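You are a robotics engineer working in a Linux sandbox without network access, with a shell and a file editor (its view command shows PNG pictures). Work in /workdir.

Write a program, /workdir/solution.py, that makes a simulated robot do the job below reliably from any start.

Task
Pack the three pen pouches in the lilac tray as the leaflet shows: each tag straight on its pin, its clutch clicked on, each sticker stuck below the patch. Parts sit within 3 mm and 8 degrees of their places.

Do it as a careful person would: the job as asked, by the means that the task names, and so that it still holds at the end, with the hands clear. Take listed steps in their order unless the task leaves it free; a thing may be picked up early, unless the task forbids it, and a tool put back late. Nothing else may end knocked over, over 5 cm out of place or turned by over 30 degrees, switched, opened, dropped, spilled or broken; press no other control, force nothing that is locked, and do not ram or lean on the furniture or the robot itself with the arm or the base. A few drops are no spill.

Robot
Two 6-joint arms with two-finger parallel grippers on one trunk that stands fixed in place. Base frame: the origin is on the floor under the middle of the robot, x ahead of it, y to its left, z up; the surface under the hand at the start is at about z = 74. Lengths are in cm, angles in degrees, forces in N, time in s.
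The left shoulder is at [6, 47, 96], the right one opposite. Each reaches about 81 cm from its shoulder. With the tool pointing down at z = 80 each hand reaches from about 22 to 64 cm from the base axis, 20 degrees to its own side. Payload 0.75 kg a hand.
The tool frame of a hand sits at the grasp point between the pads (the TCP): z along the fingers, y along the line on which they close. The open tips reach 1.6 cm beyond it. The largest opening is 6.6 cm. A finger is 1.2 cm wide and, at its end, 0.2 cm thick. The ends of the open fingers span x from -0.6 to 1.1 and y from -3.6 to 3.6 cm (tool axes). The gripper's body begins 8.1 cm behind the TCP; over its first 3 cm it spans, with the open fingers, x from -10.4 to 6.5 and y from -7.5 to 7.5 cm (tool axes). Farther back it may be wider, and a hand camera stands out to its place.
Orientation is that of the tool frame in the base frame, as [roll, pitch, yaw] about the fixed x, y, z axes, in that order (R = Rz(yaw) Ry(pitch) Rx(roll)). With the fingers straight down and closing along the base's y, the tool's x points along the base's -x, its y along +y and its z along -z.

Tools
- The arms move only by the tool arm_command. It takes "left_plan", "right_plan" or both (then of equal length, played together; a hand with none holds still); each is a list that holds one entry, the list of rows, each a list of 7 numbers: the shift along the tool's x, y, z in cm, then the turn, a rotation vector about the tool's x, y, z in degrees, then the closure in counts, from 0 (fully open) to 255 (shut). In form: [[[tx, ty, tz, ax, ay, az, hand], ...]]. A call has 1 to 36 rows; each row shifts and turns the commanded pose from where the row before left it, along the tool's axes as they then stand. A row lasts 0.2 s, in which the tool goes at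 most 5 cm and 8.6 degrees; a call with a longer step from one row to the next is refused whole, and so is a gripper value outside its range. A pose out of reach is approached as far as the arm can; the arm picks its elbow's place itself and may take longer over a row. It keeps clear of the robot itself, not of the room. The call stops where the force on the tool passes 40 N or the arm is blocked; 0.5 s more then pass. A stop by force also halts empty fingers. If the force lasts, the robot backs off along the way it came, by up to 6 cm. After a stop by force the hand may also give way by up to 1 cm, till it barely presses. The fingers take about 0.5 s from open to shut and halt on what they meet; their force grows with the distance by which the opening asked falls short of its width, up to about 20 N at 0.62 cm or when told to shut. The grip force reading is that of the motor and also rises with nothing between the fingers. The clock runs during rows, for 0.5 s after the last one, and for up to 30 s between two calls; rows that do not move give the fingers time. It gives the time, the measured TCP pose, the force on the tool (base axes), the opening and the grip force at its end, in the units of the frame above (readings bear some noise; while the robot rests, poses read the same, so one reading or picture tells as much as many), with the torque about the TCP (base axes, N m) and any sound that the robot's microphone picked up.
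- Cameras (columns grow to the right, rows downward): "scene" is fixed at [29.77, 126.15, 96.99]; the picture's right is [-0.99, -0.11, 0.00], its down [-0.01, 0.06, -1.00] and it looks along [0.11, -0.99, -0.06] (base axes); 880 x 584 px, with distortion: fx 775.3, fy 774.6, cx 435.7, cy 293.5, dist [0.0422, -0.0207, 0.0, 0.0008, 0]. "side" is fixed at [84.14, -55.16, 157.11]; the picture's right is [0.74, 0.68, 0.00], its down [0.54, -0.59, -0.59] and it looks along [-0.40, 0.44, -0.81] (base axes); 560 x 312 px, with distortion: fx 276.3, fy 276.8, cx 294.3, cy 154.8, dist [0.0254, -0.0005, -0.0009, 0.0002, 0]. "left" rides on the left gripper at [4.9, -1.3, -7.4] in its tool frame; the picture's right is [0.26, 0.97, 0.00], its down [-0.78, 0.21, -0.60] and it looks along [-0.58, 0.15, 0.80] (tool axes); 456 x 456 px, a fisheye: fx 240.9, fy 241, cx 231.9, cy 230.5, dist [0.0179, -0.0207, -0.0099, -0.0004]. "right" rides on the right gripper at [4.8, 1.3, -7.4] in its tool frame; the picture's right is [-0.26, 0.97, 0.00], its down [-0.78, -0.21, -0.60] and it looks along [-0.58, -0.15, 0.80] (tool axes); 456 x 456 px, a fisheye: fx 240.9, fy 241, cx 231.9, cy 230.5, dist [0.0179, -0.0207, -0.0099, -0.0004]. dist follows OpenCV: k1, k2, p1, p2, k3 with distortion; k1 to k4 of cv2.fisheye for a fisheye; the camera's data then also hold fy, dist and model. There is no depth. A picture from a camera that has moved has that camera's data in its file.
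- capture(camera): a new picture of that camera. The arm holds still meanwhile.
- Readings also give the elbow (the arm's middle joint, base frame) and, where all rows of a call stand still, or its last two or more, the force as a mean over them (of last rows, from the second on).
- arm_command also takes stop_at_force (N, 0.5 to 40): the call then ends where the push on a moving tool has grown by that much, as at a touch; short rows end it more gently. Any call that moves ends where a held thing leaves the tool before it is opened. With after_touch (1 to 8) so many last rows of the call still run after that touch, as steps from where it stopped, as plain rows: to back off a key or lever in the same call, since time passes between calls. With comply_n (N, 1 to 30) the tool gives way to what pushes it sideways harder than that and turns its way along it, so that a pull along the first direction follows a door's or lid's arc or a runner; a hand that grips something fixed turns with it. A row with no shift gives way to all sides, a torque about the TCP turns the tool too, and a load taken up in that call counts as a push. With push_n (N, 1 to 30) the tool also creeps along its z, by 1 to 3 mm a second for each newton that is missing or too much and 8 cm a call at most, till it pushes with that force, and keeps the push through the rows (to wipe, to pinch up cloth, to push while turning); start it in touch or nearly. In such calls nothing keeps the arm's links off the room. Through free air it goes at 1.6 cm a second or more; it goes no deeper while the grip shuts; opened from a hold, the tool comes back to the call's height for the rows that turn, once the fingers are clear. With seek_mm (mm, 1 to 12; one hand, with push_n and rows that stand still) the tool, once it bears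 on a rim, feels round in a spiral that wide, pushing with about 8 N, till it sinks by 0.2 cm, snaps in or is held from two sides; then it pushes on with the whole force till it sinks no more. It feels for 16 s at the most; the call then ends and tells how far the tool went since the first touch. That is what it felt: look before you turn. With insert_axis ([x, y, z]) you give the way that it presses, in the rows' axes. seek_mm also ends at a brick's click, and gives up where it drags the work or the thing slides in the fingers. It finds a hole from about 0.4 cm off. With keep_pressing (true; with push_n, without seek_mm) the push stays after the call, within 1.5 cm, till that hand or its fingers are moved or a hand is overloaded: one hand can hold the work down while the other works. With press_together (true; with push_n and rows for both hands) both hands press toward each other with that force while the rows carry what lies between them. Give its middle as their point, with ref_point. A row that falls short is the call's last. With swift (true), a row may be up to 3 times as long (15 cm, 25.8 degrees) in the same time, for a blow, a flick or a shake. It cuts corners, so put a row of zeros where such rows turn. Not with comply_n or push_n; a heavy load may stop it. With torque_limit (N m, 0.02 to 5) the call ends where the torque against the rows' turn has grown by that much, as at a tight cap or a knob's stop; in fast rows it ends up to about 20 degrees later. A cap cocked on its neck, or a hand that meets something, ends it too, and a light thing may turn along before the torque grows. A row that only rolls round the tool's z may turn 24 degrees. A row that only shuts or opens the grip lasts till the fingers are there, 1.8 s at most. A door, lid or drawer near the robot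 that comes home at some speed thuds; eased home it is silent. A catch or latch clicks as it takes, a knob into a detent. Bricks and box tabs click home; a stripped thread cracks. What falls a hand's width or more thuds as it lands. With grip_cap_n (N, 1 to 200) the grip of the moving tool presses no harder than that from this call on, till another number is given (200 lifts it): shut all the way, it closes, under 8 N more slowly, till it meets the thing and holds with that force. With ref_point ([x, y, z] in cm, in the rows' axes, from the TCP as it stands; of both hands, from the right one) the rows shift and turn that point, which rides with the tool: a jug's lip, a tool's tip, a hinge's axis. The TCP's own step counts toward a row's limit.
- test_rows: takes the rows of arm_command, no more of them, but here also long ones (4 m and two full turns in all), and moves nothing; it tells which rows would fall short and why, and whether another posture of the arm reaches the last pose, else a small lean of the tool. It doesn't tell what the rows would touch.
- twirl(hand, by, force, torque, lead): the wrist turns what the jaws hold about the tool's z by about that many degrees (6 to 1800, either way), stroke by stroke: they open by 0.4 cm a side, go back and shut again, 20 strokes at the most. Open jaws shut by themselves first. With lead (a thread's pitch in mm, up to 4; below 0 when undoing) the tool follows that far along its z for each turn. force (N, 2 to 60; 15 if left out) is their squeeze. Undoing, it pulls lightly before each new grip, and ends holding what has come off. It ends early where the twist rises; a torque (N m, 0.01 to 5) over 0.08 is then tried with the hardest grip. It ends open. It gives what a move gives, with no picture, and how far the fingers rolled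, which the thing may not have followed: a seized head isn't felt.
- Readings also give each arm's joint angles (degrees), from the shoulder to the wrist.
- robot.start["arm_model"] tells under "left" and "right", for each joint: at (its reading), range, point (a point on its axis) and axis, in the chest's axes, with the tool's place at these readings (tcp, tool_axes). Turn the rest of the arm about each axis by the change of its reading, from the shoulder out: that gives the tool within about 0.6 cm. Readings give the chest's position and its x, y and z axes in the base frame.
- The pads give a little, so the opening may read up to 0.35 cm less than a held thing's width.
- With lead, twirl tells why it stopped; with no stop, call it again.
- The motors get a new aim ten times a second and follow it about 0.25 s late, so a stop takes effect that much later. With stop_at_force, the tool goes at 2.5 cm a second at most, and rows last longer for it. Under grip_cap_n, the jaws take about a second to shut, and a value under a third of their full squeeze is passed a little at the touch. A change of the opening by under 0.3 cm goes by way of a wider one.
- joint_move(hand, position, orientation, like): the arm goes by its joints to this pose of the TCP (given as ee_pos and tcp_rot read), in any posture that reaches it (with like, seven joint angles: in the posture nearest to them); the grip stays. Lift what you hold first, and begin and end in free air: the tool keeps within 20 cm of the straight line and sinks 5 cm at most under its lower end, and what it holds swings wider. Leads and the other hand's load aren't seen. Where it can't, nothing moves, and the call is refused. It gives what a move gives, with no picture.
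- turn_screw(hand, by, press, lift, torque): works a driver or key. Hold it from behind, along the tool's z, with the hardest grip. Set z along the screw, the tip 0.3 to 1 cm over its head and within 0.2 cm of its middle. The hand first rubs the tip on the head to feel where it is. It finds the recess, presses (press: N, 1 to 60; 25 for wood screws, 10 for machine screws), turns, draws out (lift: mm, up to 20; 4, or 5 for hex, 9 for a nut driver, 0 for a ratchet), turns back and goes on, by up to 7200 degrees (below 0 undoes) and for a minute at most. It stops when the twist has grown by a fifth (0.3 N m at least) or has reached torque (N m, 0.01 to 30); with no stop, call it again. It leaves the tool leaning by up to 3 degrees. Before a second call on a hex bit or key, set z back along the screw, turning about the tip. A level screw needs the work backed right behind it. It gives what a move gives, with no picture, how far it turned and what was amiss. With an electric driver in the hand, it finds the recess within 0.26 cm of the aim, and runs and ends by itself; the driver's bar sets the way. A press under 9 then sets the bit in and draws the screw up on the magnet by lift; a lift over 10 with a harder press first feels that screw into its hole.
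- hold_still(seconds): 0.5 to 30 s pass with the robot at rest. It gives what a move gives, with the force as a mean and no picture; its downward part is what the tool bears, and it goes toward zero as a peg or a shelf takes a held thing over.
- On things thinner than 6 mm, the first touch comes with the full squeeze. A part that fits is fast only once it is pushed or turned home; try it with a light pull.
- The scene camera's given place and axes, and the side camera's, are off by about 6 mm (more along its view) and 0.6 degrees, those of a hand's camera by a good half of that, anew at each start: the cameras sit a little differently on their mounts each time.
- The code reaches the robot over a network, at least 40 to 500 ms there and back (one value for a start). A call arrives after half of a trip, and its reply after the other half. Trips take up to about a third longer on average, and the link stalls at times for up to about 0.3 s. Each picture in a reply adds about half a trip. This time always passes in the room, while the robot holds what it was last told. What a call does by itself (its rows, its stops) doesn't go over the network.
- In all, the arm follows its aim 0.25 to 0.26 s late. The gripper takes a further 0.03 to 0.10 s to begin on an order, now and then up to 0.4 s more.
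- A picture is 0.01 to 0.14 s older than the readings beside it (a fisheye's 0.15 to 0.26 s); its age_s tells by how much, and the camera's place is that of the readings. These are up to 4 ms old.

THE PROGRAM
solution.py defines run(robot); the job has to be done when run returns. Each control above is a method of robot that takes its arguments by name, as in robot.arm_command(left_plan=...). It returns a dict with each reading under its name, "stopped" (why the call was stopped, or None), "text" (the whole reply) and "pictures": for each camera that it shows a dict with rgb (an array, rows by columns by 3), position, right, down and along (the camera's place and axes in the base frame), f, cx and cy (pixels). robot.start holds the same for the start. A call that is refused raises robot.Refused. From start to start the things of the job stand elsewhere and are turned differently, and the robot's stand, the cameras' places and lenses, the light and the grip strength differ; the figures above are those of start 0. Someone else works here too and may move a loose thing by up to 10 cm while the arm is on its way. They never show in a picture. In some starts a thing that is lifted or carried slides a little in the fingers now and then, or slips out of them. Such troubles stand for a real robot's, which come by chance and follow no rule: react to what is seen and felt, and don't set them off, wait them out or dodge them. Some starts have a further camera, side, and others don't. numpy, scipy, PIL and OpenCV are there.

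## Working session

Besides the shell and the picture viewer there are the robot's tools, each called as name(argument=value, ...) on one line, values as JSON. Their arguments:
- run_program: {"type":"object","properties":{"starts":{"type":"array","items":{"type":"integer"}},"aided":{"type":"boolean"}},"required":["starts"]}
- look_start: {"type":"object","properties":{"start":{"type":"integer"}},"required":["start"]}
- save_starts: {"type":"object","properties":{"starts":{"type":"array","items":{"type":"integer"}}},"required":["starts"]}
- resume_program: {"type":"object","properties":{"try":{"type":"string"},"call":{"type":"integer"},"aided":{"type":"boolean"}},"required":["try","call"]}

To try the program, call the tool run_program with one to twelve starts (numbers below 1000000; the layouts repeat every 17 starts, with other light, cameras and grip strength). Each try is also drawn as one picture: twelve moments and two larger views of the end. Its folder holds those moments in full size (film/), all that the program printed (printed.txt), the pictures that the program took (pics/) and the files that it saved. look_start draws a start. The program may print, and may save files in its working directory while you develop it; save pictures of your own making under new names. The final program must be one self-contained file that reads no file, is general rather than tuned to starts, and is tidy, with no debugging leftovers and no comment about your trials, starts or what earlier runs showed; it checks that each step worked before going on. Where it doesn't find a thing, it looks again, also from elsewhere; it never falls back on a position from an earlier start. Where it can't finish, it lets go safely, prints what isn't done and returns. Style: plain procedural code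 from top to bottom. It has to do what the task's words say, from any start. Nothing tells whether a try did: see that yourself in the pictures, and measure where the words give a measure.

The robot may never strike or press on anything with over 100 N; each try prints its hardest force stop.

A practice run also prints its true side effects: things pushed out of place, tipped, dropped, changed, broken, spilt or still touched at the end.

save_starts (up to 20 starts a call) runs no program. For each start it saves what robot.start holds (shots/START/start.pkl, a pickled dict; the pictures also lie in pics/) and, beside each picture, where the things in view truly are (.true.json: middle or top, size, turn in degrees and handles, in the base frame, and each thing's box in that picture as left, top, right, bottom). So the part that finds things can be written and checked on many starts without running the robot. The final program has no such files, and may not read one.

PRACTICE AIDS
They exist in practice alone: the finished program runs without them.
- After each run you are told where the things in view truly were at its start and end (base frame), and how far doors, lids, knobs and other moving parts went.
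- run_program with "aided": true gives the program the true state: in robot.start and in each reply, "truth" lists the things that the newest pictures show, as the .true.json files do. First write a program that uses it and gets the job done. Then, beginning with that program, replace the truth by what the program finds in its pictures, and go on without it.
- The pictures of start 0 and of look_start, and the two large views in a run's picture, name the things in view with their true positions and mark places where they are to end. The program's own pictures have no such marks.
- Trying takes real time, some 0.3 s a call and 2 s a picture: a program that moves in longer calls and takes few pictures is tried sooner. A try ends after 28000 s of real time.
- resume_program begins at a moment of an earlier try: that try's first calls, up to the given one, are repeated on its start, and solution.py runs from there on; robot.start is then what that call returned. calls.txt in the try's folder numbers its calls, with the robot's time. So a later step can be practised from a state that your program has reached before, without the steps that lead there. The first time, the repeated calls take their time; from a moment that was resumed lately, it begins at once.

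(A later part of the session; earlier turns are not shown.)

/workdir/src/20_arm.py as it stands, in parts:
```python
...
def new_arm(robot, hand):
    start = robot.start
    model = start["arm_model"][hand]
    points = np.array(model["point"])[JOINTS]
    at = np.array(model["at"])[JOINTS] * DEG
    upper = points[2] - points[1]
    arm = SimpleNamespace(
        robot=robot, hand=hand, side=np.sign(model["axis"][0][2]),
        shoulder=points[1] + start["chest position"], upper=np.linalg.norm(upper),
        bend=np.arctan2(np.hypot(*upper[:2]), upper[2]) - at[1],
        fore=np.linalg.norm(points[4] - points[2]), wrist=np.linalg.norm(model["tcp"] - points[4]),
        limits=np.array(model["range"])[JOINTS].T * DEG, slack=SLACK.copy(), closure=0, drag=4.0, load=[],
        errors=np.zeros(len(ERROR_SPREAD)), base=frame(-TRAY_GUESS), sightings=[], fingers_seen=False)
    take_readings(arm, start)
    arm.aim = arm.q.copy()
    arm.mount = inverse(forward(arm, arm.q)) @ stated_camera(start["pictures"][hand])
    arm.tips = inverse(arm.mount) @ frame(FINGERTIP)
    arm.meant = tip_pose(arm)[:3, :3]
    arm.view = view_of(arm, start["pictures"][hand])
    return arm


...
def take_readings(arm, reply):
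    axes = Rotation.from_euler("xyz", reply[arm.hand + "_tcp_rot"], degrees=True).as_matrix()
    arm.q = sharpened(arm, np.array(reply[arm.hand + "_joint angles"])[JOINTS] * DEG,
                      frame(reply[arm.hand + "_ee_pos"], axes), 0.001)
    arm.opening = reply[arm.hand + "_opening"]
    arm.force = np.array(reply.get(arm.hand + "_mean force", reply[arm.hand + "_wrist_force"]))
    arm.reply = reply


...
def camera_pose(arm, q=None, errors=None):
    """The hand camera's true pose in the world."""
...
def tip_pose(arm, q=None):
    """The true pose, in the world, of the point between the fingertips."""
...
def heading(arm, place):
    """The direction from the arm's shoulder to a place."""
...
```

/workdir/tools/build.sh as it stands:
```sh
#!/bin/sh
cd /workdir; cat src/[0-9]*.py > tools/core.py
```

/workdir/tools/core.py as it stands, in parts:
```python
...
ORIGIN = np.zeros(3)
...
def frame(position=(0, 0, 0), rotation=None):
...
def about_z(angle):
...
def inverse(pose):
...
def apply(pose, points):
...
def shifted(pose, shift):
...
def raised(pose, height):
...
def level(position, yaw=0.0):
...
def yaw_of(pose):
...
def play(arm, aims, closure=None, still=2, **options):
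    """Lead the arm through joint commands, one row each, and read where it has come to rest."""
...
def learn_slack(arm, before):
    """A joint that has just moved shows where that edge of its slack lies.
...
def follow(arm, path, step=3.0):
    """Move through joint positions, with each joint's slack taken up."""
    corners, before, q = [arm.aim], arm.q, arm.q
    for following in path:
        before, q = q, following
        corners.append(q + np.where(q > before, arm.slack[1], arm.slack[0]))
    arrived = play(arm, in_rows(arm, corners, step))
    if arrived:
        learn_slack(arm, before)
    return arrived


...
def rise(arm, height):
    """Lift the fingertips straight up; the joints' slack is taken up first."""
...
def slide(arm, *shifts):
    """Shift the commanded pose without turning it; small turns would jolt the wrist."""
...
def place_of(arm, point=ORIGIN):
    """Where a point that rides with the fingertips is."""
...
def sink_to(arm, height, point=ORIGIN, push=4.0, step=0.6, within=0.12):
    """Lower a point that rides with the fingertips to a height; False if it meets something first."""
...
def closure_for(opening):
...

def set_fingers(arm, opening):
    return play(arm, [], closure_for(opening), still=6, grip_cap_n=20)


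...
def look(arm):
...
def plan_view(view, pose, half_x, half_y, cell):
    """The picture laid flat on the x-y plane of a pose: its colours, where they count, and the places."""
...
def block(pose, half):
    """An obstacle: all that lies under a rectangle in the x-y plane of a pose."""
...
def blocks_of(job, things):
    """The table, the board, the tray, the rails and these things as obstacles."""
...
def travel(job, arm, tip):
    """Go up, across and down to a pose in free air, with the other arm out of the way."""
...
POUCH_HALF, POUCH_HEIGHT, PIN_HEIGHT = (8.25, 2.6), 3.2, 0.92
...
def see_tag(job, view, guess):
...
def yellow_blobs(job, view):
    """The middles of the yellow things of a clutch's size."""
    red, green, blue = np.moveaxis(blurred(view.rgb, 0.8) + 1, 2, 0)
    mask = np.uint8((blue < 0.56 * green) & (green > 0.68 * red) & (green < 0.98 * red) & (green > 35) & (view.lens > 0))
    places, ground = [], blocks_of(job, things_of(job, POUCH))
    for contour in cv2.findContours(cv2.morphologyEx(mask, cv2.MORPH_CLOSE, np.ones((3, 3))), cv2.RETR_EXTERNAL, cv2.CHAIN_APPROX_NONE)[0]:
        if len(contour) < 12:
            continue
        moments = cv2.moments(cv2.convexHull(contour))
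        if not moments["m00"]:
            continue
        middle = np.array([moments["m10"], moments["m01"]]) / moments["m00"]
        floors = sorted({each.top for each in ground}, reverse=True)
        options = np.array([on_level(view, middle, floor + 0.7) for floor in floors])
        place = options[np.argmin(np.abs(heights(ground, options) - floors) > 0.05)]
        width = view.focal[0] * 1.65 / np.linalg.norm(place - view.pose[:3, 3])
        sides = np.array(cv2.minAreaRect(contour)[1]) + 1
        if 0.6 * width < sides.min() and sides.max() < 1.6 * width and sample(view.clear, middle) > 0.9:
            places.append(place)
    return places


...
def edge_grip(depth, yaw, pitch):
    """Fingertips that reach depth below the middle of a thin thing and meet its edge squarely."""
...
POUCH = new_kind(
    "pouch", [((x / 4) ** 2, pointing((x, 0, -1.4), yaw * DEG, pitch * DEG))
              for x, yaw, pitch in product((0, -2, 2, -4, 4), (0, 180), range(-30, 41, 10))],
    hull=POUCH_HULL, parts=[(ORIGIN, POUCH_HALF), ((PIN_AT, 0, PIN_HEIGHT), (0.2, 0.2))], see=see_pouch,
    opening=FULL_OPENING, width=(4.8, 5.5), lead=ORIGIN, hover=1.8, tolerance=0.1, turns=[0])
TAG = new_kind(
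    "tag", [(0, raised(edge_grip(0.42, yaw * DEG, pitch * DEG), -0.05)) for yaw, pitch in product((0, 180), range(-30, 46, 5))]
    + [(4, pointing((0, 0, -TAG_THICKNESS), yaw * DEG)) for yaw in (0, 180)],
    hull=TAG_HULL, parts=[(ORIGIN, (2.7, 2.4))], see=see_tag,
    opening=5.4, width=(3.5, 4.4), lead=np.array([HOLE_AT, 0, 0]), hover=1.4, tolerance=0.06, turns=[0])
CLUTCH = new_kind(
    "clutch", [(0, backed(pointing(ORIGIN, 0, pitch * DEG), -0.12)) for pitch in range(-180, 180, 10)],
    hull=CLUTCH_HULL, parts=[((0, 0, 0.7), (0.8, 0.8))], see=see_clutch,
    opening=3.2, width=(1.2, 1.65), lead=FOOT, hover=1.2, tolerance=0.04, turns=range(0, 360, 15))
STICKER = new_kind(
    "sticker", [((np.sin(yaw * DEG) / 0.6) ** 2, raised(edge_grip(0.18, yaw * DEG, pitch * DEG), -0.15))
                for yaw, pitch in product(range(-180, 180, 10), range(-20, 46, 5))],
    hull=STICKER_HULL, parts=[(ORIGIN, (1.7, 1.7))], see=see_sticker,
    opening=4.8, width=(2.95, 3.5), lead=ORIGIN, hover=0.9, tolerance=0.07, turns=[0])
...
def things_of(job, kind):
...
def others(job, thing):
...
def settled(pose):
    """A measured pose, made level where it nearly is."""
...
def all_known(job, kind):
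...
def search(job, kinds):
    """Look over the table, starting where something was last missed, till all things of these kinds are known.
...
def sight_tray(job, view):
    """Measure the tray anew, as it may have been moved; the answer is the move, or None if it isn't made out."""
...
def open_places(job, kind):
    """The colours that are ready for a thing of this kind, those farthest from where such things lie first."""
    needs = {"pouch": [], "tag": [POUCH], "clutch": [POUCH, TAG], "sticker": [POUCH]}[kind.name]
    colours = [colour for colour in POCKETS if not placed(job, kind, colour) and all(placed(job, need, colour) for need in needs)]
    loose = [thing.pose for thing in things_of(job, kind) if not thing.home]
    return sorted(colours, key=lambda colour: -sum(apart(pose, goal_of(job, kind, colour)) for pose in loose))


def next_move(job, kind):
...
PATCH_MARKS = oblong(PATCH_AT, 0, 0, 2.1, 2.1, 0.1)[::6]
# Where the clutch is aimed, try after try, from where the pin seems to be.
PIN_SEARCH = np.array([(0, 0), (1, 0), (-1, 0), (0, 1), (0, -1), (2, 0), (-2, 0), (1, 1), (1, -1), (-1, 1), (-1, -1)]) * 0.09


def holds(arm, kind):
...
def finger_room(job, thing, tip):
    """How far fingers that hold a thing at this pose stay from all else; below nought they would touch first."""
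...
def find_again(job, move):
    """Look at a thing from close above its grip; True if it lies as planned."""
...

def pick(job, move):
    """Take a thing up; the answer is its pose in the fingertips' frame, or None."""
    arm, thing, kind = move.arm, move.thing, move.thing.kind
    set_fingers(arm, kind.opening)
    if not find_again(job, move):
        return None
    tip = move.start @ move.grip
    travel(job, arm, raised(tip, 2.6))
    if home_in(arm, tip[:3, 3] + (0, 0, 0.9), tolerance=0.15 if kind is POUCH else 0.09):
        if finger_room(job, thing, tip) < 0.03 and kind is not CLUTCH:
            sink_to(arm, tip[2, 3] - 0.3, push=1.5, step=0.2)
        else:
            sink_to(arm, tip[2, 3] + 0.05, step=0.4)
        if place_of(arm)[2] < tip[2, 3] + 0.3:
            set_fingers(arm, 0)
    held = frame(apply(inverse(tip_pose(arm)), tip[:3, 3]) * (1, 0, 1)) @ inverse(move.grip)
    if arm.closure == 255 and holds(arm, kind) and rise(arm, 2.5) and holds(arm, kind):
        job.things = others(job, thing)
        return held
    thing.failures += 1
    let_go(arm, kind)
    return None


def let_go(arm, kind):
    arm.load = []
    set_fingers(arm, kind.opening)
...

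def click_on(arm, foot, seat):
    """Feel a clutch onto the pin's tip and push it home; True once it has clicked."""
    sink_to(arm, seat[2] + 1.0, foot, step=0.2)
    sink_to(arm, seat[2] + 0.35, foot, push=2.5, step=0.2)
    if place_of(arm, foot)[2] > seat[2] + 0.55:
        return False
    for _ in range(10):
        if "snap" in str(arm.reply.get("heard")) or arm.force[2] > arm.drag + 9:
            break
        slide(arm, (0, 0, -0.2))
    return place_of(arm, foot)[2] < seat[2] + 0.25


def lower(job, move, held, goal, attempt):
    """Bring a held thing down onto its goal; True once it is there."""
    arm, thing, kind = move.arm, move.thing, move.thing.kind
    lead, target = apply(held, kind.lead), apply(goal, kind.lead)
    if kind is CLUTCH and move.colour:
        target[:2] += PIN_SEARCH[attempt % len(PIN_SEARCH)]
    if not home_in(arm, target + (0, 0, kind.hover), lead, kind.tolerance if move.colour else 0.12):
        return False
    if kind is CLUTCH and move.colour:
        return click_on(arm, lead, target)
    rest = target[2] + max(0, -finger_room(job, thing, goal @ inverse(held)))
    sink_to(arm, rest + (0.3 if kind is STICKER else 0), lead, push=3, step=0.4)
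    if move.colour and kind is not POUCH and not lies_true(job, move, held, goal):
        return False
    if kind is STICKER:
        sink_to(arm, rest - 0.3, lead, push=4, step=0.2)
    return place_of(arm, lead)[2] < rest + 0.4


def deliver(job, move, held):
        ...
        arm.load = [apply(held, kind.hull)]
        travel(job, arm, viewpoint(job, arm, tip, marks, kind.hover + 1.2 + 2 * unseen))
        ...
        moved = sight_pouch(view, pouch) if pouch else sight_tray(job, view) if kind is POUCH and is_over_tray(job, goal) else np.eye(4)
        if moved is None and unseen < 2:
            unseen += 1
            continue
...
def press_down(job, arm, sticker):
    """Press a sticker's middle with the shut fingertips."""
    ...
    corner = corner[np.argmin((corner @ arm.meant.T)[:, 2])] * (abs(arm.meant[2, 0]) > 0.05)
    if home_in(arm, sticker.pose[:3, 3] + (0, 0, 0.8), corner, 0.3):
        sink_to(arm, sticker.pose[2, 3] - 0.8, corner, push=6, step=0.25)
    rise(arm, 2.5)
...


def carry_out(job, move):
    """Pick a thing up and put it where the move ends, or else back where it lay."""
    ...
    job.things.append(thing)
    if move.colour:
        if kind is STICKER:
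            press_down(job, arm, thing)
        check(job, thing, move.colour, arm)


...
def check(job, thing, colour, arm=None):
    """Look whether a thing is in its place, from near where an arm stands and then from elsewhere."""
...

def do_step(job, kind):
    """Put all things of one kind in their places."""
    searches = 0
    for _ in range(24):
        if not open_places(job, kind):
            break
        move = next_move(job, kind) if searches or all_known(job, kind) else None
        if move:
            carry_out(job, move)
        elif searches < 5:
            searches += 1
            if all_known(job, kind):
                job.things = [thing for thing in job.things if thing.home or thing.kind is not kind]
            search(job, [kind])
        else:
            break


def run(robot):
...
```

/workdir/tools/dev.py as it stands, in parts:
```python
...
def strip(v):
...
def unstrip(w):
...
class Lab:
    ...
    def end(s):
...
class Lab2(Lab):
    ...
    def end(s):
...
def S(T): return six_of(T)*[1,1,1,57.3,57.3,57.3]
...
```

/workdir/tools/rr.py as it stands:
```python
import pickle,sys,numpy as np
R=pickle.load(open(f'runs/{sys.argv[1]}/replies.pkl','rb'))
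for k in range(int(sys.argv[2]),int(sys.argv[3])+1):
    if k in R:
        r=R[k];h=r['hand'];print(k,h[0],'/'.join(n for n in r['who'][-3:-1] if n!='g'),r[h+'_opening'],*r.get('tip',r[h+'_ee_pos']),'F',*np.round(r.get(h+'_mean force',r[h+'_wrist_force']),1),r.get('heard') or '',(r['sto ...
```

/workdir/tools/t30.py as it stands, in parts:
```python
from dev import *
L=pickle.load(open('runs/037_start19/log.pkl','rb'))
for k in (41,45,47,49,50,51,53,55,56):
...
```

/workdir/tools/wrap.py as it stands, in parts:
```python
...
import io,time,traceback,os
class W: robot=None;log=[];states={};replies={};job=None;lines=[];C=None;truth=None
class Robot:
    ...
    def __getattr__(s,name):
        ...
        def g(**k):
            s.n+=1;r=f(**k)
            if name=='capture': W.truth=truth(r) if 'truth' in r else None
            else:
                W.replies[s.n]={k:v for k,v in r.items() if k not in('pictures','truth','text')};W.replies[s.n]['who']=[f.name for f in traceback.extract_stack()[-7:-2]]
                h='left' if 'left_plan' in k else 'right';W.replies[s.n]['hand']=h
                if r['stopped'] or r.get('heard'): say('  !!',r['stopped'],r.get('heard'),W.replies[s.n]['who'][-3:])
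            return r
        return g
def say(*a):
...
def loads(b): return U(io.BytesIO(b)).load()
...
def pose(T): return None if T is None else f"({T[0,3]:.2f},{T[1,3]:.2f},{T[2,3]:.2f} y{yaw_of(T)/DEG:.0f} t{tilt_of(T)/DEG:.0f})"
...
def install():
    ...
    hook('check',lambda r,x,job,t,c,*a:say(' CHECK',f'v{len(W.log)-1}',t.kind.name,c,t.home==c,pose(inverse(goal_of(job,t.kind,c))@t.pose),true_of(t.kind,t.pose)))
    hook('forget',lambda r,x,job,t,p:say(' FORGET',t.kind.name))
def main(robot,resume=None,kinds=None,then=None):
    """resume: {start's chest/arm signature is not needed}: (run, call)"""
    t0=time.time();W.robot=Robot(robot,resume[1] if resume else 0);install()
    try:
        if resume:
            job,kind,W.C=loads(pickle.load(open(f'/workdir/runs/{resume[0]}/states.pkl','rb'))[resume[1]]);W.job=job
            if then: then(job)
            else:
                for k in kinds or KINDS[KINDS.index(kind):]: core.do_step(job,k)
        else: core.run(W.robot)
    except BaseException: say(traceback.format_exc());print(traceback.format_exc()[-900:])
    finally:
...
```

View /workdir/v/a.png

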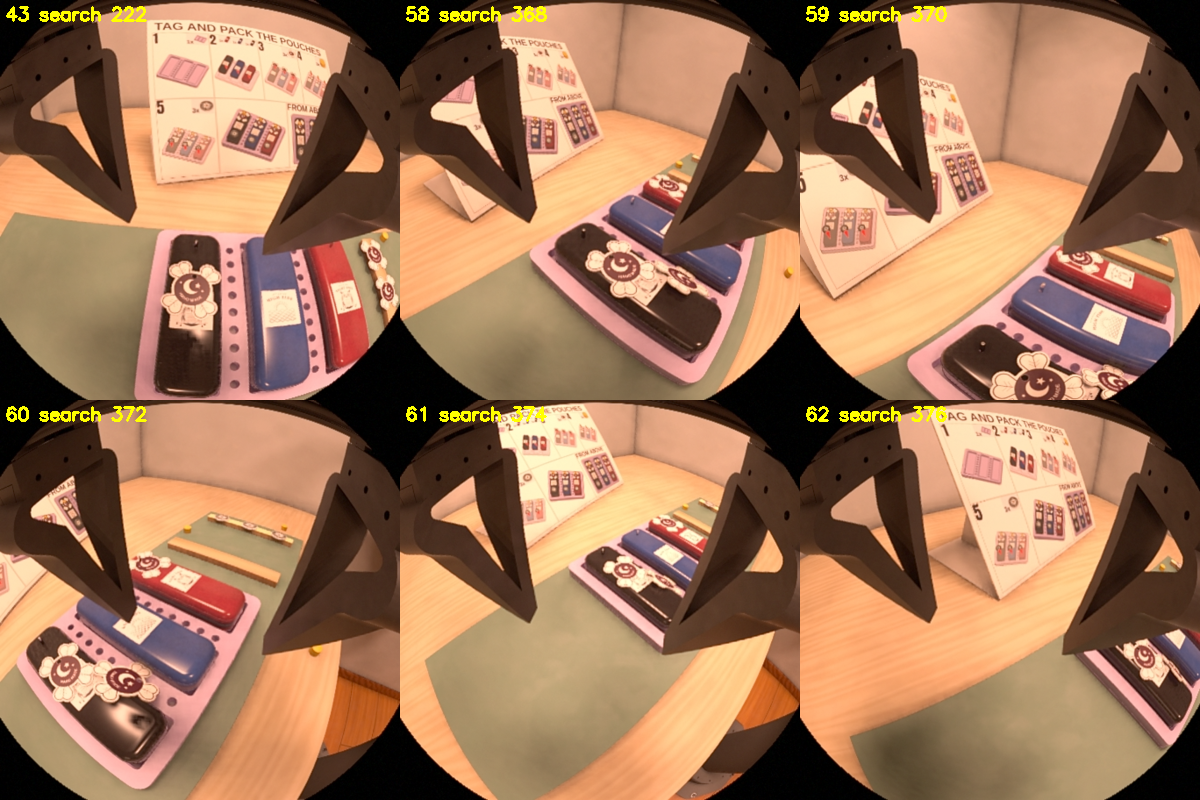

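```bash
cd /workdir; cat > tools/ed.py <<'E'
import glob
def rep(a,b,n=1):
    hits=[f for f in glob.glob('/workdir/src/*.py') if a in open(f).read()]
    assert len(hits)==1,(len(hits),a[:70])
    s=open(hits[0]).read();assert s.count(a)==n,(s.count(a),a[:70]);open(hits[0],'w').write(s.replace(a,b))
def func(name,new):
    import re
    for f in glob.glob('/workdir/src/*.py'):
        s=open(f).read();m=re.search(r'^def '+name+r'\(.*?(?=^\S|\Z)',s,re.S|re.M)
        if m:
            old=m.group(0);tail=old[len(old.rstrip('\n')):]
            open(f,'w').write(s[:m.start()]+(new.strip('\n')+tail if new.strip() else '')+s[m.end():]);return
    raise KeyError(name)
E
python3 - <<'E'
import sys;sys.path.insert(0,'tools')
from ed import *
rep('''    if arrived:
        learn_slack(arm, before)''','''    if arrived:
        learn_slack(arm, np.where((arm.q - before) * (q - before) > 0, before, arm.q))''')
rep('closure=0, drag=4.0, load=[],','closure=0, drag=4.0, load=[], heard="",')
rep('''    arm.reply = reply
''','''    arm.heard += str(reply.get("heard") or "")
    arm.reply = reply
''')
func('home_in','''
def home_in(arm, goal, point=ORIGIN, tolerance=0.15, tries=7):
    """Bring a point that rides with the fingertips onto a goal in free air, from above.

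    The joints stick, so a small miss can't be corrected in place: the hand draws back and comes in
    again the same way, with its command shifted by what was missed.  On the way down it feels how
    much of the force reading is the joints' own drag.
    """
    aside = about_z(heading(arm, goal))[:, 1]
    for attempt in range(tries):
        shift = (goal - place_of(arm, point)) * (1 if attempt < 2 else 0.6) + (0, 0, 0.15)
        if not slide(arm, (0, 0, shift[2] + 2), shift * (1, 1, 0) + 0.9 * aside, -0.9 * aside - (0, 0, 0.8), (0, 0, -1.2)):
            return False
        arm.drag = np.clip(arm.force[2], arm.drag if attempt else 2, 5)
        if not sink_to(arm, goal[2], point, within=0.3):
            return False
        miss = goal - place_of(arm, point)
        if np.hypot(*miss[:2]) < tolerance + 0.012 * attempt and miss[2] < 0.25:
            break
    return np.hypot(*miss[:2]) < tolerance + 0.15
''')
func('set_fingers','''
def set_fingers(arm, opening, squeeze=20):
    return play(arm, [], closure_for(opening), still=6, grip_cap_n=squeeze)
''')
rep('''    places, ground = [], blocks_of(job, things_of(job, POUCH))''','''    places, ground = [], blocks_of(job, []) + [block(pouch.pose, POUCH_HALF) for pouch in things_of(job, POUCH)]''')
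rep('lead=ORIGIN, hover=1.8, tolerance=0.1,','lead=ORIGIN, hover=1.8, tolerance=0.11,')
rep('hover=1.4, tolerance=0.06','hover=1.5, tolerance=0.06')
rep('hover=1.2, tolerance=0.04','hover=1.4, tolerance=0.045')
rep('raised(edge_grip(0.42,','raised(edge_grip(0.52,')
rep('''# Where the clutch is aimed, try after try, from where the pin seems to be.
PIN_SEARCH = np.array([(0, 0), (1, 0), (-1, 0), (0, 1), (0, -1), (2, 0), (-2, 0), (1, 1), (1, -1), (-1, 1), (-1, -1)]) * 0.09
''','''# Where the clutch is aimed, try after try, from where the pin seems to be: along and across the camera's view.
PIN_SEARCH = 0.09 * np.array([(0, 0, 0), (-1, 0, 0), (1, 0, 0), (-2, 0, 0), (2, 0, 0), (0, 1, 0), (0, -1, 0),
                              (-1, 1, 0), (1, -1, 0), (-1, -1, 0), (1, 1, 0), (0, 0, 0)])
''')
rep('target[:2] += PIN_SEARCH[attempt % len(PIN_SEARCH)]','target += about_z(yaw_of(camera_pose(arm)[:, [2]])) @ PIN_SEARCH[attempt]')
func('pick','''
def pick(job, move):
    """Take a thing up; the answer is its pose in the fingertips' frame, or None."""
    arm, thing, kind = move.arm, move.thing, move.thing.kind
    if arm.closure != closure_for(kind.opening):
        set_fingers(arm, kind.opening)
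    if not find_again(job, move):
        return None
    tip = move.start @ move.grip
    travel(job, arm, raised(tip, 2.6))
    if home_in(arm, tip[:3, 3] + (0, 0, 1.0), tolerance=0.2 if kind is POUCH else 0.13):
        if finger_room(job, thing, tip) < 0.03 and kind is not CLUTCH:
            sink_to(arm, tip[2, 3] - 0.3, push=1.5, step=0.2)
        else:
            sink_to(arm, tip[2, 3] + 0.03, step=0.5)
        if place_of(arm)[2] < tip[2, 3] + 0.3:
            for squeeze in (7, 20)[kind is not TAG:]:
                set_fingers(arm, 0, squeeze)
    held = frame(apply(inverse(tip_pose(arm)), tip[:3, 3]) * (1, 0, 1)) @ inverse(move.grip)
    if arm.closure == 255 and holds(arm, kind) and rise(arm, 2.5) and holds(arm, kind):
        job.things = others(job, thing)
        return held
    thing.failures += 1
    let_go(arm, kind)
    return None
''')
func('click_on','''
def click_on(arm, foot, seat):
    """Feel a clutch onto the pin's tip and push it home; True once it has clicked."""
    arm.heard = ""
    sink_to(arm, seat[2] + 1.0, foot, push=2.5, step=0.3)
    sink_to(arm, seat[2] + 0.35, foot, push=2.5, step=0.2)
    for _ in range(10 if place_of(arm, foot)[2] < seat[2] + 0.55 else 0):
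        if "snap" in arm.heard or arm.force[2] > arm.drag + 9:
            break
        slide(arm, (0, 0, -0.25))
    return "snap" in arm.heard
''')
rep('''        if moved is None and unseen < 2:''','''        if moved is None and pouch and unseen:
            moved = sight_tray(job, view)
        if moved is None and unseen < 2:''')
rep('''    if home_in(arm, sticker.pose[:3, 3] + (0, 0, 0.8), corner, 0.3):
        sink_to(arm, sticker.pose[2, 3] - 0.8, corner, push=6, step=0.25)''','''    if home_in(arm, sticker.pose[:3, 3] + (0, 0, 0.8), corner, 0.35):
        sink_to(arm, sticker.pose[2, 3] - 0.8, corner, push=5, step=0.35)''')
rep('''    if move.colour:
        if kind is STICKER:
            press_down(job, arm, thing)
        check(job, thing, move.colour, arm)
''','''    if move.colour and kind is CLUTCH:
        thing.home = move.colour
    elif move.colour:
        if kind is STICKER:
            press_down(job, arm, thing)
        check(job, thing, move.colour, arm)
''')
func('do_step','''
def do_step(job, kind):
    """Put all things of one kind in their places."""
    searches = 0
    for _ in range(20):
        if not open_places(job, kind):
            break
        move = next_move(job, kind) if searches or all_known(job, kind) else None
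        if move:
            carry_out(job, move)
        elif searches < 4:
            searches += 1
            if all_known(job, kind):
                job.things = [thing for thing in job.things if thing.home or thing.kind is not kind]
            search(job, [kind])
        else:
            break
''')
rep('''for thing in things_of(job, kind) if not thing.home]
        if any(moves):''','''for thing in things_of(job, kind) if not thing.home and thing.failures < 4]
        if any(moves):''')
E
python3 - <<'E'
s=open('/workdir/tools/wrap.py').read()
s=s.replace("class W: robot=None;","class Abort(Exception): pass\nclass W: limit=900;forgets=4;robot=None;")
s=s.replace("            s.n+=1;r=f(**k)\n","            if s.n>=W.limit or W.forgets<=0: raise Abort\n            s.n+=1;r=f(**k)\n")
s=s.replace("W.replies[s.n]['hand']=h\n","W.replies[s.n]['hand']=h\n                if W.job:\n                    a=copy.copy(W.job.arms[h]);take_readings(a,r);W.replies[s.n]['tip']=np.round(place_of(a),2)\n")
s=s.replace("say('  !!',r['stopped'],","say('  !!',(r['stopped'] or '')[:75],")
s=s.replace("lambda r,x,job,t,p:say(' FORGET',t.kind.name))","lambda r,x,job,t,p:(say(' FORGET',t.kind.name),setattr(W,'forgets',W.forgets-1)))")
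s=s.replace("    except BaseException:","    except Abort: say('ABORT');print('aborted')\n    except BaseException:")
s=s.replace("def main(robot,resume=None,kinds=None,then=None):","def main(robot,resume=None,kinds=None,then=None,limit=900):")
s=s.replace("    t0=time.time();","    W.limit=limit;t0=time.time();")
s=s.replace("job,kind,W.C=loads(","job,kind,W.C=loads(").replace(";W.job=job\n",";W.job=job\n            for a in job.arms.values(): a.heard=''\n")
open('/workdir/tools/wrap.py','w').write(s)
E
sh tools/build.sh; cat > solution.py <<'E'
import sys; sys.path.insert(0,'/workdir/tools')
import wrap
def run(robot): wrap.main(robot,limit=800)
E
cat > tools/brief.py <<'E'
"""One line for each move of a run."""
import sys,re
for run in sys.argv[1:]:
    print('==',run);cur=''
    for l in open(f'/workdir/runs/{run}/trace.txt'):
        w=l.split()
        if len(w)<2: continue
        if w[1]=='MOVE':
            print(cur);cur=f"{w[0]} {w[2]} "+(w[3][0]+' '+re.sub(r'\.\d+','',w[5])+') '+w[8]+'>'+(w[10] if w[10][0]!='(' else 'stage')+' '+w[-1] if w[3]!='none' else 'none')
        elif w[1]=='seen' and w[3]=='False': cur+=' SEEN-NO'
        elif w[1]=='picked' and w[2]=='None': cur+=' PICK-NO '+w[3]
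        elif w[1]=='held':
            if w[3]=='UNSEEN': cur+=' unseen'
            else:
                x=[float(a) for a in re.findall(r'-?\d+\.?\d*',' '.join(w[3:6]))]
                if max(map(abs,x[:3]))>0.3 or abs(x[3])>3 or x[4]>3: cur+=f' shift({x[0]:.1f},{x[1]:.1f},{x[2]:.1f} y{x[3]:.0f} t{x[4]:.0f})'
        elif w[1] in('patch','tray') and w[2]=='False': cur+=f' no-{w[1]}'
        elif w[1]=='home' and w[2]=='False': cur+=' home-no'
        elif w[1]=='lowered' and w[2]=='False': cur+=' x'
        elif w[1]=='CHECK': cur+=' '+('ok' if w[5]=='True' else 'BAD')+' '.join(w[6:9]).replace('0.','.')
        elif w[1]=='!!': cur+=' !'+('left-tool' if 'left the tool' in l else 'FORCE' if 'force' in l else 'BLOCKED' if 'blocked' in l else '')+''.join(s for s in('snap','thud','pop') if s in l)+'@'+w[0]
        elif w[1]=='FORGET': cur+=' FORGET'
        elif w[1]=='search': cur+=f' [search {w[0]}: {len(w)-2}]'
        elif w[1] in('ABORT','Traceback','NOTE'): cur+=' '+' '.join(w[1:])[:80]
    print(cur)
E
```

```text
(no output)
```

run_program(starts=[19,23], aided=true)

```text
start 19: the program ran to its end; ended at 1590 s after 702 calls; force stops 0; side effects: none; picture: runs/041_start19/film.png
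truly, at the start (base frame, cm): black pen pouch middle [42.0, 28.5, 77.0], turned 94.0 degrees; small hang tag middle [45.9, -16.5, 76.2], turned -87.0 degrees; domed sticker middle [45.9, -31.1, 76.3], turned -90.0 degrees; blue pen pouch middle [64.9, 27.9, 76.9], turned -78.0 degrees; small hang tag middle [52.5, -16.5, 76.2], turned -94.0 degrees; domed sticker middle [52.5, -31.1, 76.3], turned -90.0 degrees; red pen pouch middle [51.1, 45.1, 76.1], turned -84.0 degrees; small hang tag middle [59.1, -16.5, 76.2], turned -88.0 degrees; domed sticker middle [59.1, -31.1, 76.3], turned -90.0 degrees; pin clutch middle [46.0, -40.8, 74.6], turned 0.0 degrees; pin clutch middle [34.7, -7.5, 74.6], turned 30.0 degrees; pin clutch middle [62.8, -22.6, 75.5], turned -77.0 degrees; lilac packing tray middle [53.3, 2.5, 75.7], turned -90.0 degrees; green work board middle [52.5, 2.5, 75.0], turned -90.0 degrees
truly, at the end (base frame, cm): black pen pouch middle [53.7, 10.2, 77.4], turned -91.0 degrees; small hang tag middle [54.7, 10.4, 78.6], turned -33.0 degrees; domed sticker middle [48.4, 10.1, 79.0], turned -91.0 degrees; blue pen pouch middle [53.3, 2.1, 77.4], turned -92.0 degrees; small hang tag middle [58.6, 10.1, 78.7], turned -91.0 degrees; domed sticker middle [48.2, -5.9, 78.6], turned -90.0 degrees; red pen pouch middle [53.4, -5.9, 77.4], turned -90.0 degrees; small hang tag middle [58.3, -5.7, 78.6], turned -94.0 degrees; domed sticker middle [48.7, 10.4, 78.6], turned -88.0 degrees; pin clutch middle [46.0, -40.8, 74.6], turned 0.0 degrees; pin clutch middle [60.0, 10.0, 79.4], turned 43.0 degrees; pin clutch middle [59.6, -5.9, 79.3], turned -47.0 degrees
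Not done: the blue pouch's tag isn't in its place.
Not done: the blue pouch's clutch isn't in its place.
Not done: the blue pouch's sticker isn't in its place.
calls 702 views 139 real 957 cpu 51 home 9

start 23: the program ran to its end; ended at 1358 s after 537 calls; force stops 0; side effects: none; picture: runs/041_start23/film.png
truly, at the start (base frame, cm): black pen pouch middle [43.1, 10.0, 77.0], turned 85.0 degrees; small hang tag middle [40.9, -36.5, 76.2], turned -87.0 degrees; domed sticker middle [40.9, -51.1, 76.3], turned -90.0 degrees; blue pen pouch middle [47.5, 0.5, 77.0], turned -91.0 degrees; small hang tag middle [47.5, -36.5, 76.2], turned -94.0 degrees; domed sticker middle [47.5, -51.1, 76.3], turned -90.0 degrees; red pen pouch middle [48.2, 24.5, 76.7], turned -149.0 degrees; small hang tag middle [54.1, -36.5, 76.2], turned -88.0 degrees; domed sticker middle [54.1, -51.1, 76.3], turned -90.0 degrees; pin clutch middle [30.5, -27.3, 74.6], turned 178.0 degrees; pin clutch middle [35.0, -62.3, 74.6], turned -118.0 degrees; pin clutch middle [69.0, -30.7, 74.6], turned -177.0 degrees; lilac packing tray middle [48.3, -17.5, 75.7], turned -90.0 degrees; green work board middle [47.5, -17.5, 75.0], turned -90.0 degrees
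truly, at the end (base frame, cm): black pen pouch middle [48.6, -9.6, 77.4], turned -90.0 degrees; small hang tag middle [53.5, -17.2, 78.6], turned -96.0 degrees; domed sticker middle [43.6, -25.5, 78.6], turned -89.0 degrees; blue pen pouch middle [48.6, -17.3, 77.4], turned -90.0 degrees; small hang tag middle [53.6, -25.7, 78.6], turned -85.0 degrees; domed sticker middle [43.6, -17.4, 78.6], turned -90.0 degrees; red pen pouch middle [48.6, -25.6, 77.4], turned -90.0 degrees; small hang tag middle [53.6, -9.7, 78.6], turned -89.0 degrees; domed sticker middle [43.7, -9.7, 78.6], turned -90.0 degrees; pin clutch middle [54.9, -9.6, 79.3], turned 118.0 degrees; pin clutch middle [54.9, -17.3, 79.3], turned -72.0 degrees; pin clutch middle [54.8, -25.6, 79.3], turned -132.0 degrees; green work board middle [47.5, -17.5, 75.0], turned -90.0 degrees; lilac packing tray middle [48.5, -17.4, 75.7], turned -90.0 degrees
calls 537 views 75 real 794 cpu 29 home 12
```

```bash
cd /workdir; python3 tools/brief.py 041_start23 041_start19
```

```text
== 041_start23
 [search 57: 12]
57 pouch r (-0,18,1) y-1p20>blue y-0p20 ok(.11,-.01,-.02 y1 t0)
85 pouch l (-0,42,1) y-59p24>stage y-0p20
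110 pouch r (-3,17,1) y-0p10>red y-0p10 ok(.10,-.11,.06 y-0 t0)
136 pouch l (-5,27,1) y-6p0>stage y-90p0
164 pouch r (-8,22,1) y90p10>black y-0p10 ok(.08,-.09,.08 y-0 t0)
192 tag r (5,-19,-0) y1p10>black y-0p10 shift(-0.3,-0.0,0.1 y0 t0) ok(.05,-.01,-.04 y0 t0)
221 tag r (-7,-19,-0) y1p5>blue y1p5 ok(.04,-.04,-.07 y0 t0)
245 tag r (-0,-19,-0) y-5p5>red y-0p5 shift(-0.3,0.0,0.2 y1 t8) ok(.06,-.05,-.05 y4 t0)
276 clutch r (-17,-9,-1) y105p10>black y45p10 !snap@306
308 clutch r (-13,-44,-1) y-0p0>blue y46p0 home-no x !snap@349
351 clutch r (20,-13,-1) y-0p30>red y45p30 !snap@376
378 sticker r (5,-33,-0) y-0p5>black y-0p5 ok(.16,-.13,-.05 y0 t0)
418 sticker r (-0,-33,-0) y0p5>blue y1p5 BAD(.06,.38,-.07 y1 t0)
455 sticker r (-7,-33,-0) y-0p5>red y-0p5 ok(.13,.04,-.06 y1 t0)
491 sticker r (-4,0,2) y11p5>blue y10p5 ok(.12,-.11,-.05 y0 t0)
== 041_start19
 [search 61: 12]
61 pouch l (-2,42,0) y6p20>stage y-0p20
87 pouch r (0,0,1) y-0p40>red y-0p40 ok(-.14,-.10,-.00 y0 t0)
114 pouch l (11,25,1) y12p23>blue y-1p30 ok(.04,.01,.02 y-0 t0)
140 pouch l (-11,25,1) y-176p10>black y-1p10 ok(-.00,-.03,.05 y-0 t0)
164 tag r (-7,-19,-0) y-178p20>stage y89p20
193 tag l (-4,-4,2) y-91p30>black y-1p30 !left-tool@208 FORGET [search 213: 3]
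213 tag r (-0,-19,-0) y-5p-10>stage y-91p-10
236 tag l (-4,-4,2) y-91p30>black y-1p30 !left-tool@250 PICK-NO 5.39
252 tag l (-4,-4,2) y-91p30>black y-1p30 no-patch shift(0.0,0.0,-0.1 y-0 t4) no-patch x no-patch no-patch no-patch no-patch no-patch ok(.19,-.11,.04 y0 t0)
304 tag r (5,-18,-0) y-1p15>stage y-0p15
326 tag r (-7,-19,-0) y-0p35>red y-0p35 shift(-0.1,0.0,0.0 y-0 t11) ok(.12,-.02,-.03 y-1 t0)
354 tag none [search 357: 3]
357 tag none [search 363: 3]
363 tag none [search 365: 3]
365 tag none
365 clutch l (3,33,-0) y-15p20>black y-46p20 FORGET SEEN-NO PICK-NO 3.15
370 clutch l (-18,-10,-1) y-60p20>black y-46p20 unseen no-patch unseen no-patch x shift(-0.5,0.0,0.0 y0 t0) no-patch !snap@420 !pop@421
422 clutch r (9,-25,-0) y15p30>red y44p30 !snap@453 [search 477: 3]
477 sticker r (5,-33,-0) y50p40>black y49p40 no-patch no-patch no-patch no-patch no-patch no-patch BAD(.18,.27,-.20 y3 t0)
534 sticker r (-7,-33,-0) y50p40>black y49p40 no-patch no-patch no-patch no-patch no-patch no-patch ok(.05,.02,.17 y0 t0)
585 sticker r (-0,-33,-0) y0p10>red y-1p10 ok(-.01,-.07,-.06 y1 t0)
628 sticker none [search 653: 2]
653 sticker none [search 677: 2]
677 sticker none [search 701: 2]
701 sticker none
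```

```bash
cd /workdir; sed -n '/^193 MOVE/,/^304 MOVE/p' runs/041_start19/trace.txt | grep -v patch | cut -c1-130 | head -28; python3 tools/rr.py 041_start19 202 208; python3 tools/rr.py 041_start19 246 251;python3 - <<'E'
import pickle
for run in('041_start19','041_start23'):
    R=pickle.load(open(f'/workdir/runs/{run}/replies.pkl','rb'))
    for k,r in R.items():
        h=r['hand']
        if r['who'][-1]=='play' or 1:
            if 'pick' in r['who'] and 'set_fingers' in r['who'] and 5<r[h+'_finger_force']<10 and k+3 in R: print(run,k,h,[R[j][h+'_opening'] for j in(k,k+1,k+2,k+3)])
E
```

```text
193 MOVE tag left 2 (-4.75,-4.46,2.08 y-91 t0) y-91p30 > black y-1p30
197  seen v42 True (-4.68,-4.51,2.06 y-90 t0) T(-4.7,-4.5,2.1 y-90 t0)
201  home True [0.12 0.04 0.1 ] 3c drag 3.5
207  picked (-0.14,0.00,0.05 y0 t0) 4.24
208   !! stopped in row 19 (left hand): the held thing left the tool; the commanded  None ['travel', 'go', 'follow']
210  FORGET tag
213 search t(-1,-19) t(6,-19) t(1,8)
213 MOVE tag right 12 (-0.80,-19.01,-0.27 y-5 t0) y-5p-10 > (-4.75,-4.46,2.08 y-91 t0) y-91p-10
216  seen v44 True (-0.81,-19.05,-0.37 y-4 t0) T(-0.8,-19.0,-0.3 y-4 t0)
220  home True [-0.12 -0.02  0.02] 3c drag 3.3
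225  picked (0.08,0.00,0.15 y0 t0) 3.99
227  held v45 (-0.25,-0.03,-0.02 y0 t0) (-8.93,-8.46,4.94 y-90 t0) T(-8.9,-8.4,4.9 y-91 t2)
230  home True [-0.08  0.02  0.24] 2c drag 2.8
234  lowered True [-0.06 -0.02  0.11] [2.32 2.75 3.15]
236 MOVE tag left 2 (-4.75,-4.46,2.08 y-91 t0) y-91p30 > black y-1p30
240  seen v46 True (-4.72,-4.59,2.04 y-91 t0) T(-4.7,-4.6,2.1 y-91 t0)
245  home True [ 0.06 -0.08  0.25] 4c drag 3.3
250   !! stopped in row 7 (left hand): the held thing left the tool; the commanded p None ['rise', 'go', 'follow']
252  picked None 5.39
252 MOVE tag left 2 (-4.72,-4.59,2.04 y-91 t0) y-91p30 > black y-1p30
254  seen v47 True (-5.46,-4.45,2.06 y-95 t0) T(-5.4,-4.4,2.1 y-94 t0)
260  home True [ 0.06 -0.05  0.05] 5c drag 3.5
265  picked (-0.08,0.00,0.22 y0 t0) 4.0
267  held v48 (-0.28,-0.01,0.30 y0 t0) (2.54,7.54,5.00 y-1 t1) T(2.5,7.6,4.9 y-1 t3)
269  held v49 (0.01,0.00,-0.09 y-0 t4) (2.63,7.50,7.01 y-1 t4) T(2.6,7.6,7.0 y-1 t4)
269  tray (-0.08,-0.51,-0.00 y-1 t0)
275  home True [ 0.05 -0.    0.06] 5c drag 3.3
281  held v50 (0.00,-0.00,0.00 y0 t0) (5.17,7.22,3.00 y-0 t1) T(5.1,7.3,3.0 y0 t1)
202 l pick/sink_to 5.43 -4.53 -4.75 2.72 F 1.0 0.0 3.4  
203 l pick/sink_to 5.43 -4.48 -4.8 2.35 F 1.5 -1.0 3.5  
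204 l pick/sink_to 5.43 -4.51 -4.82 1.85 F 1.7 -0.7 3.4  
205 l pick 4.27 -4.56 -4.81 1.68 F 1.4 -0.6 3.0  
206 l pick 4.24 -4.57 -4.85 1.68 F 2.6 -1.6 3.4  
207 l rise/go 4.24 -4.64 -4.76 4.05 F 1.4 -0.5 -5.9  
208 l travel/go 2.11 2.55 7.1 8.75 F -5.9 4.8 -1.3  stopped in row 19 (left hand): the held thing left the tool;
246 l pick/sink_to 5.42 -4.68 -4.87 2.35 F 1.3 -0.8 3.2  
247 l pick/sink_to 5.42 -4.68 -4.9 1.83 F -0.6 0.7 3.6  
248 l pick 4.22 -4.76 -4.93 1.6 F 3.2 -2.0 3.3  
249 l pick 4.15 -4.88 -4.94 1.63 F -5.4 5.1 3.3  
250 l rise/go 1.39 -4.75 -5.08 3.12 F 5.6 -4.5 1.5  stopped in row 7 (left hand): the held thing left the tool; 
251 l pick/let_go 5.39 -4.82 -5.03 3.04 F -1.9 2.0 1.0  
041_start19 205 left [4.27, 4.24, 4.24, 2.11]
041_start19 223 right [4.2, 4.15, 3.99, 3.98]
041_start19 248 left [4.22, 4.15, 1.39, 5.39]
041_start19 263 left [4.28, 4.0, 4.0, 3.96]
041_start19 313 right [4.29, 4.04, 4.02, 4.02]
041_start19 335 right [4.09, 4.11, 4.05, 4.05]
041_start23 202 right [4.19, 4.14, 4.0, 3.95]
041_start23 230 right [4.2, 3.94, 3.99, 3.97]
041_start23 255 right [4.25, 3.93, 3.93, 3.93]
```

```bash
cd /workdir
python3 - <<'E'
import sys;sys.path.insert(0,'tools')
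from dev import *
L=pickle.load(open('runs/041_start19/log.pkl','rb'))
o=[]
for k,(n,v,p) in enumerate(L):
    if n=='find_again' and 304<=p['call']<=332:
        v=unstrip(v);rgb,val,_=plan_view(v,level((-4,-19,-0.4)),7,4,0.02);im=np.uint8(rgb[::-1,::-1]).copy()
        for y in(-1,1): cv2.line(im,(200+50*y,0),(200+50*y,700),(0,255,255),1)
        o.append(im)
cv2.imwrite('v/a.png',np.hstack(o)[...,::-1])
E
```

```text
(no output)
```

View /workdir/v/a.png

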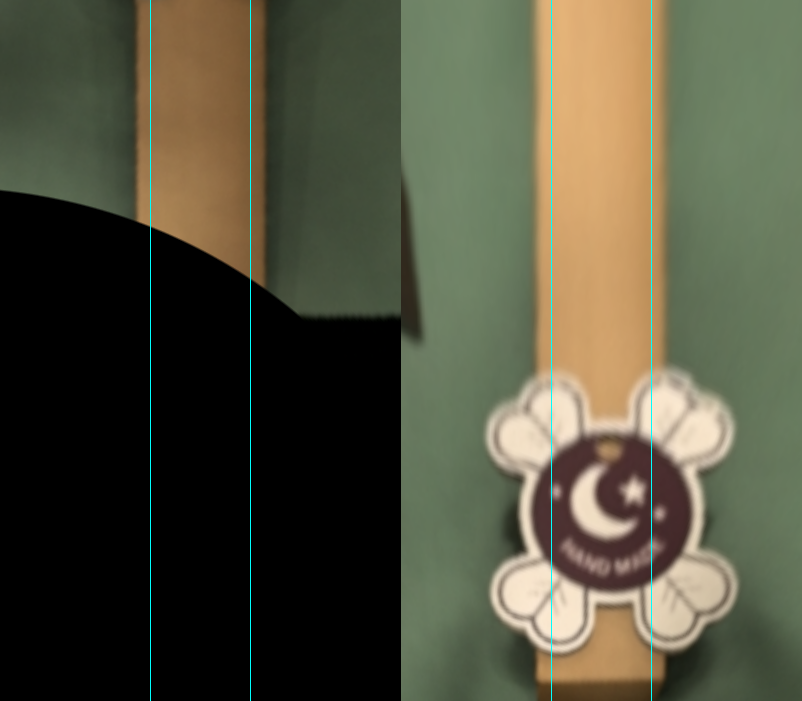

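```bash
cd /workdir; cat > solution.py <<'E'
import sys; sys.path.insert(0,'/workdir/tools')
import wrap
from wrap import *
def exp(job):
    arm=job.arms['right'];tags=sorted(things_of(job,TAG),key=lambda t:t.pose[0,3])
    for n,(mode,cap,pitch,depth) in enumerate((('b',20,10,.6),('d',20,35,.6),('b',20,35,.6),('d',8,35,.6),('b',8,35,.6),('d',20,40,.55),('d',20,15,.5),('b',8,5,.6),('d',8,40,.55),('b',20,30,.5))):
        tag=tags[n%2];op=6.6 if mode=='d' else 6.0
        set_fingers(arm,op)
        grip=frame((1.53,0,-.05))@edge_grip(depth,0,pitch*DEG) if mode=='b' else level((0,0,-.05),51.3*DEG)@frame((0.08,0,0))@edge_grip(depth,0,pitch*DEG)
        travel(job,arm,raised(tag.pose@grip,3));v=look(arm);T=see_tag(job,v,tag.pose)
        if T is None: print('lost');continue
        tag.pose=settled(T);tip=tag.pose@grip
        travel(job,arm,raised(tip,2.6));home_in(arm,tip[:3,3]+(0,0,1.1),tolerance=0.1);sink_to(arm,tip[2,3]+0.03,step=.5)
        play(arm,[],255,still=7,grip_cap_n=cap);held=inverse(tip_pose(arm))@tag.pose
        print(W.robot.n,mode,'cap',cap,pitch,depth,'open',arm.opening,'off',apply(inverse(tip),place_of(arm)),'F',arm.force)
        if arm.opening>4.2:
          rise(arm,2);out=[]
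          for k in range(3):
            v=look(arm);T=see_tag(job,v,v.pose@v.tips@held)
            if T is None: out.append('unseen');break
            new=inverse(v.pose@v.tips)@T;out.append(f"o{arm.opening} {S(inverse(held)@new).round(1)}");held=new
            if k==0: go(arm,raised(tip,7),shifted(tip,(3,9,7)),shifted(tip,(3,9,2.5)))
            elif k==1: go(arm,shifted(tip,(3,9,7)),raised(tip,7),raised(tip,2.6))
          print('   ',*out)
          if arm.opening>4.2: home_in(arm,tag.pose[:3,3]+(0,0,.9),held[:3,3],0.15);sink_to(arm,tag.pose[2,3]+0.05,held[:3,3],step=.5)
        set_fingers(arm,op);rise(arm,2.5)
def run(robot): wrap.main(robot,resume=('037_start19',61),then=exp)
E
```

```text
(no output)
```

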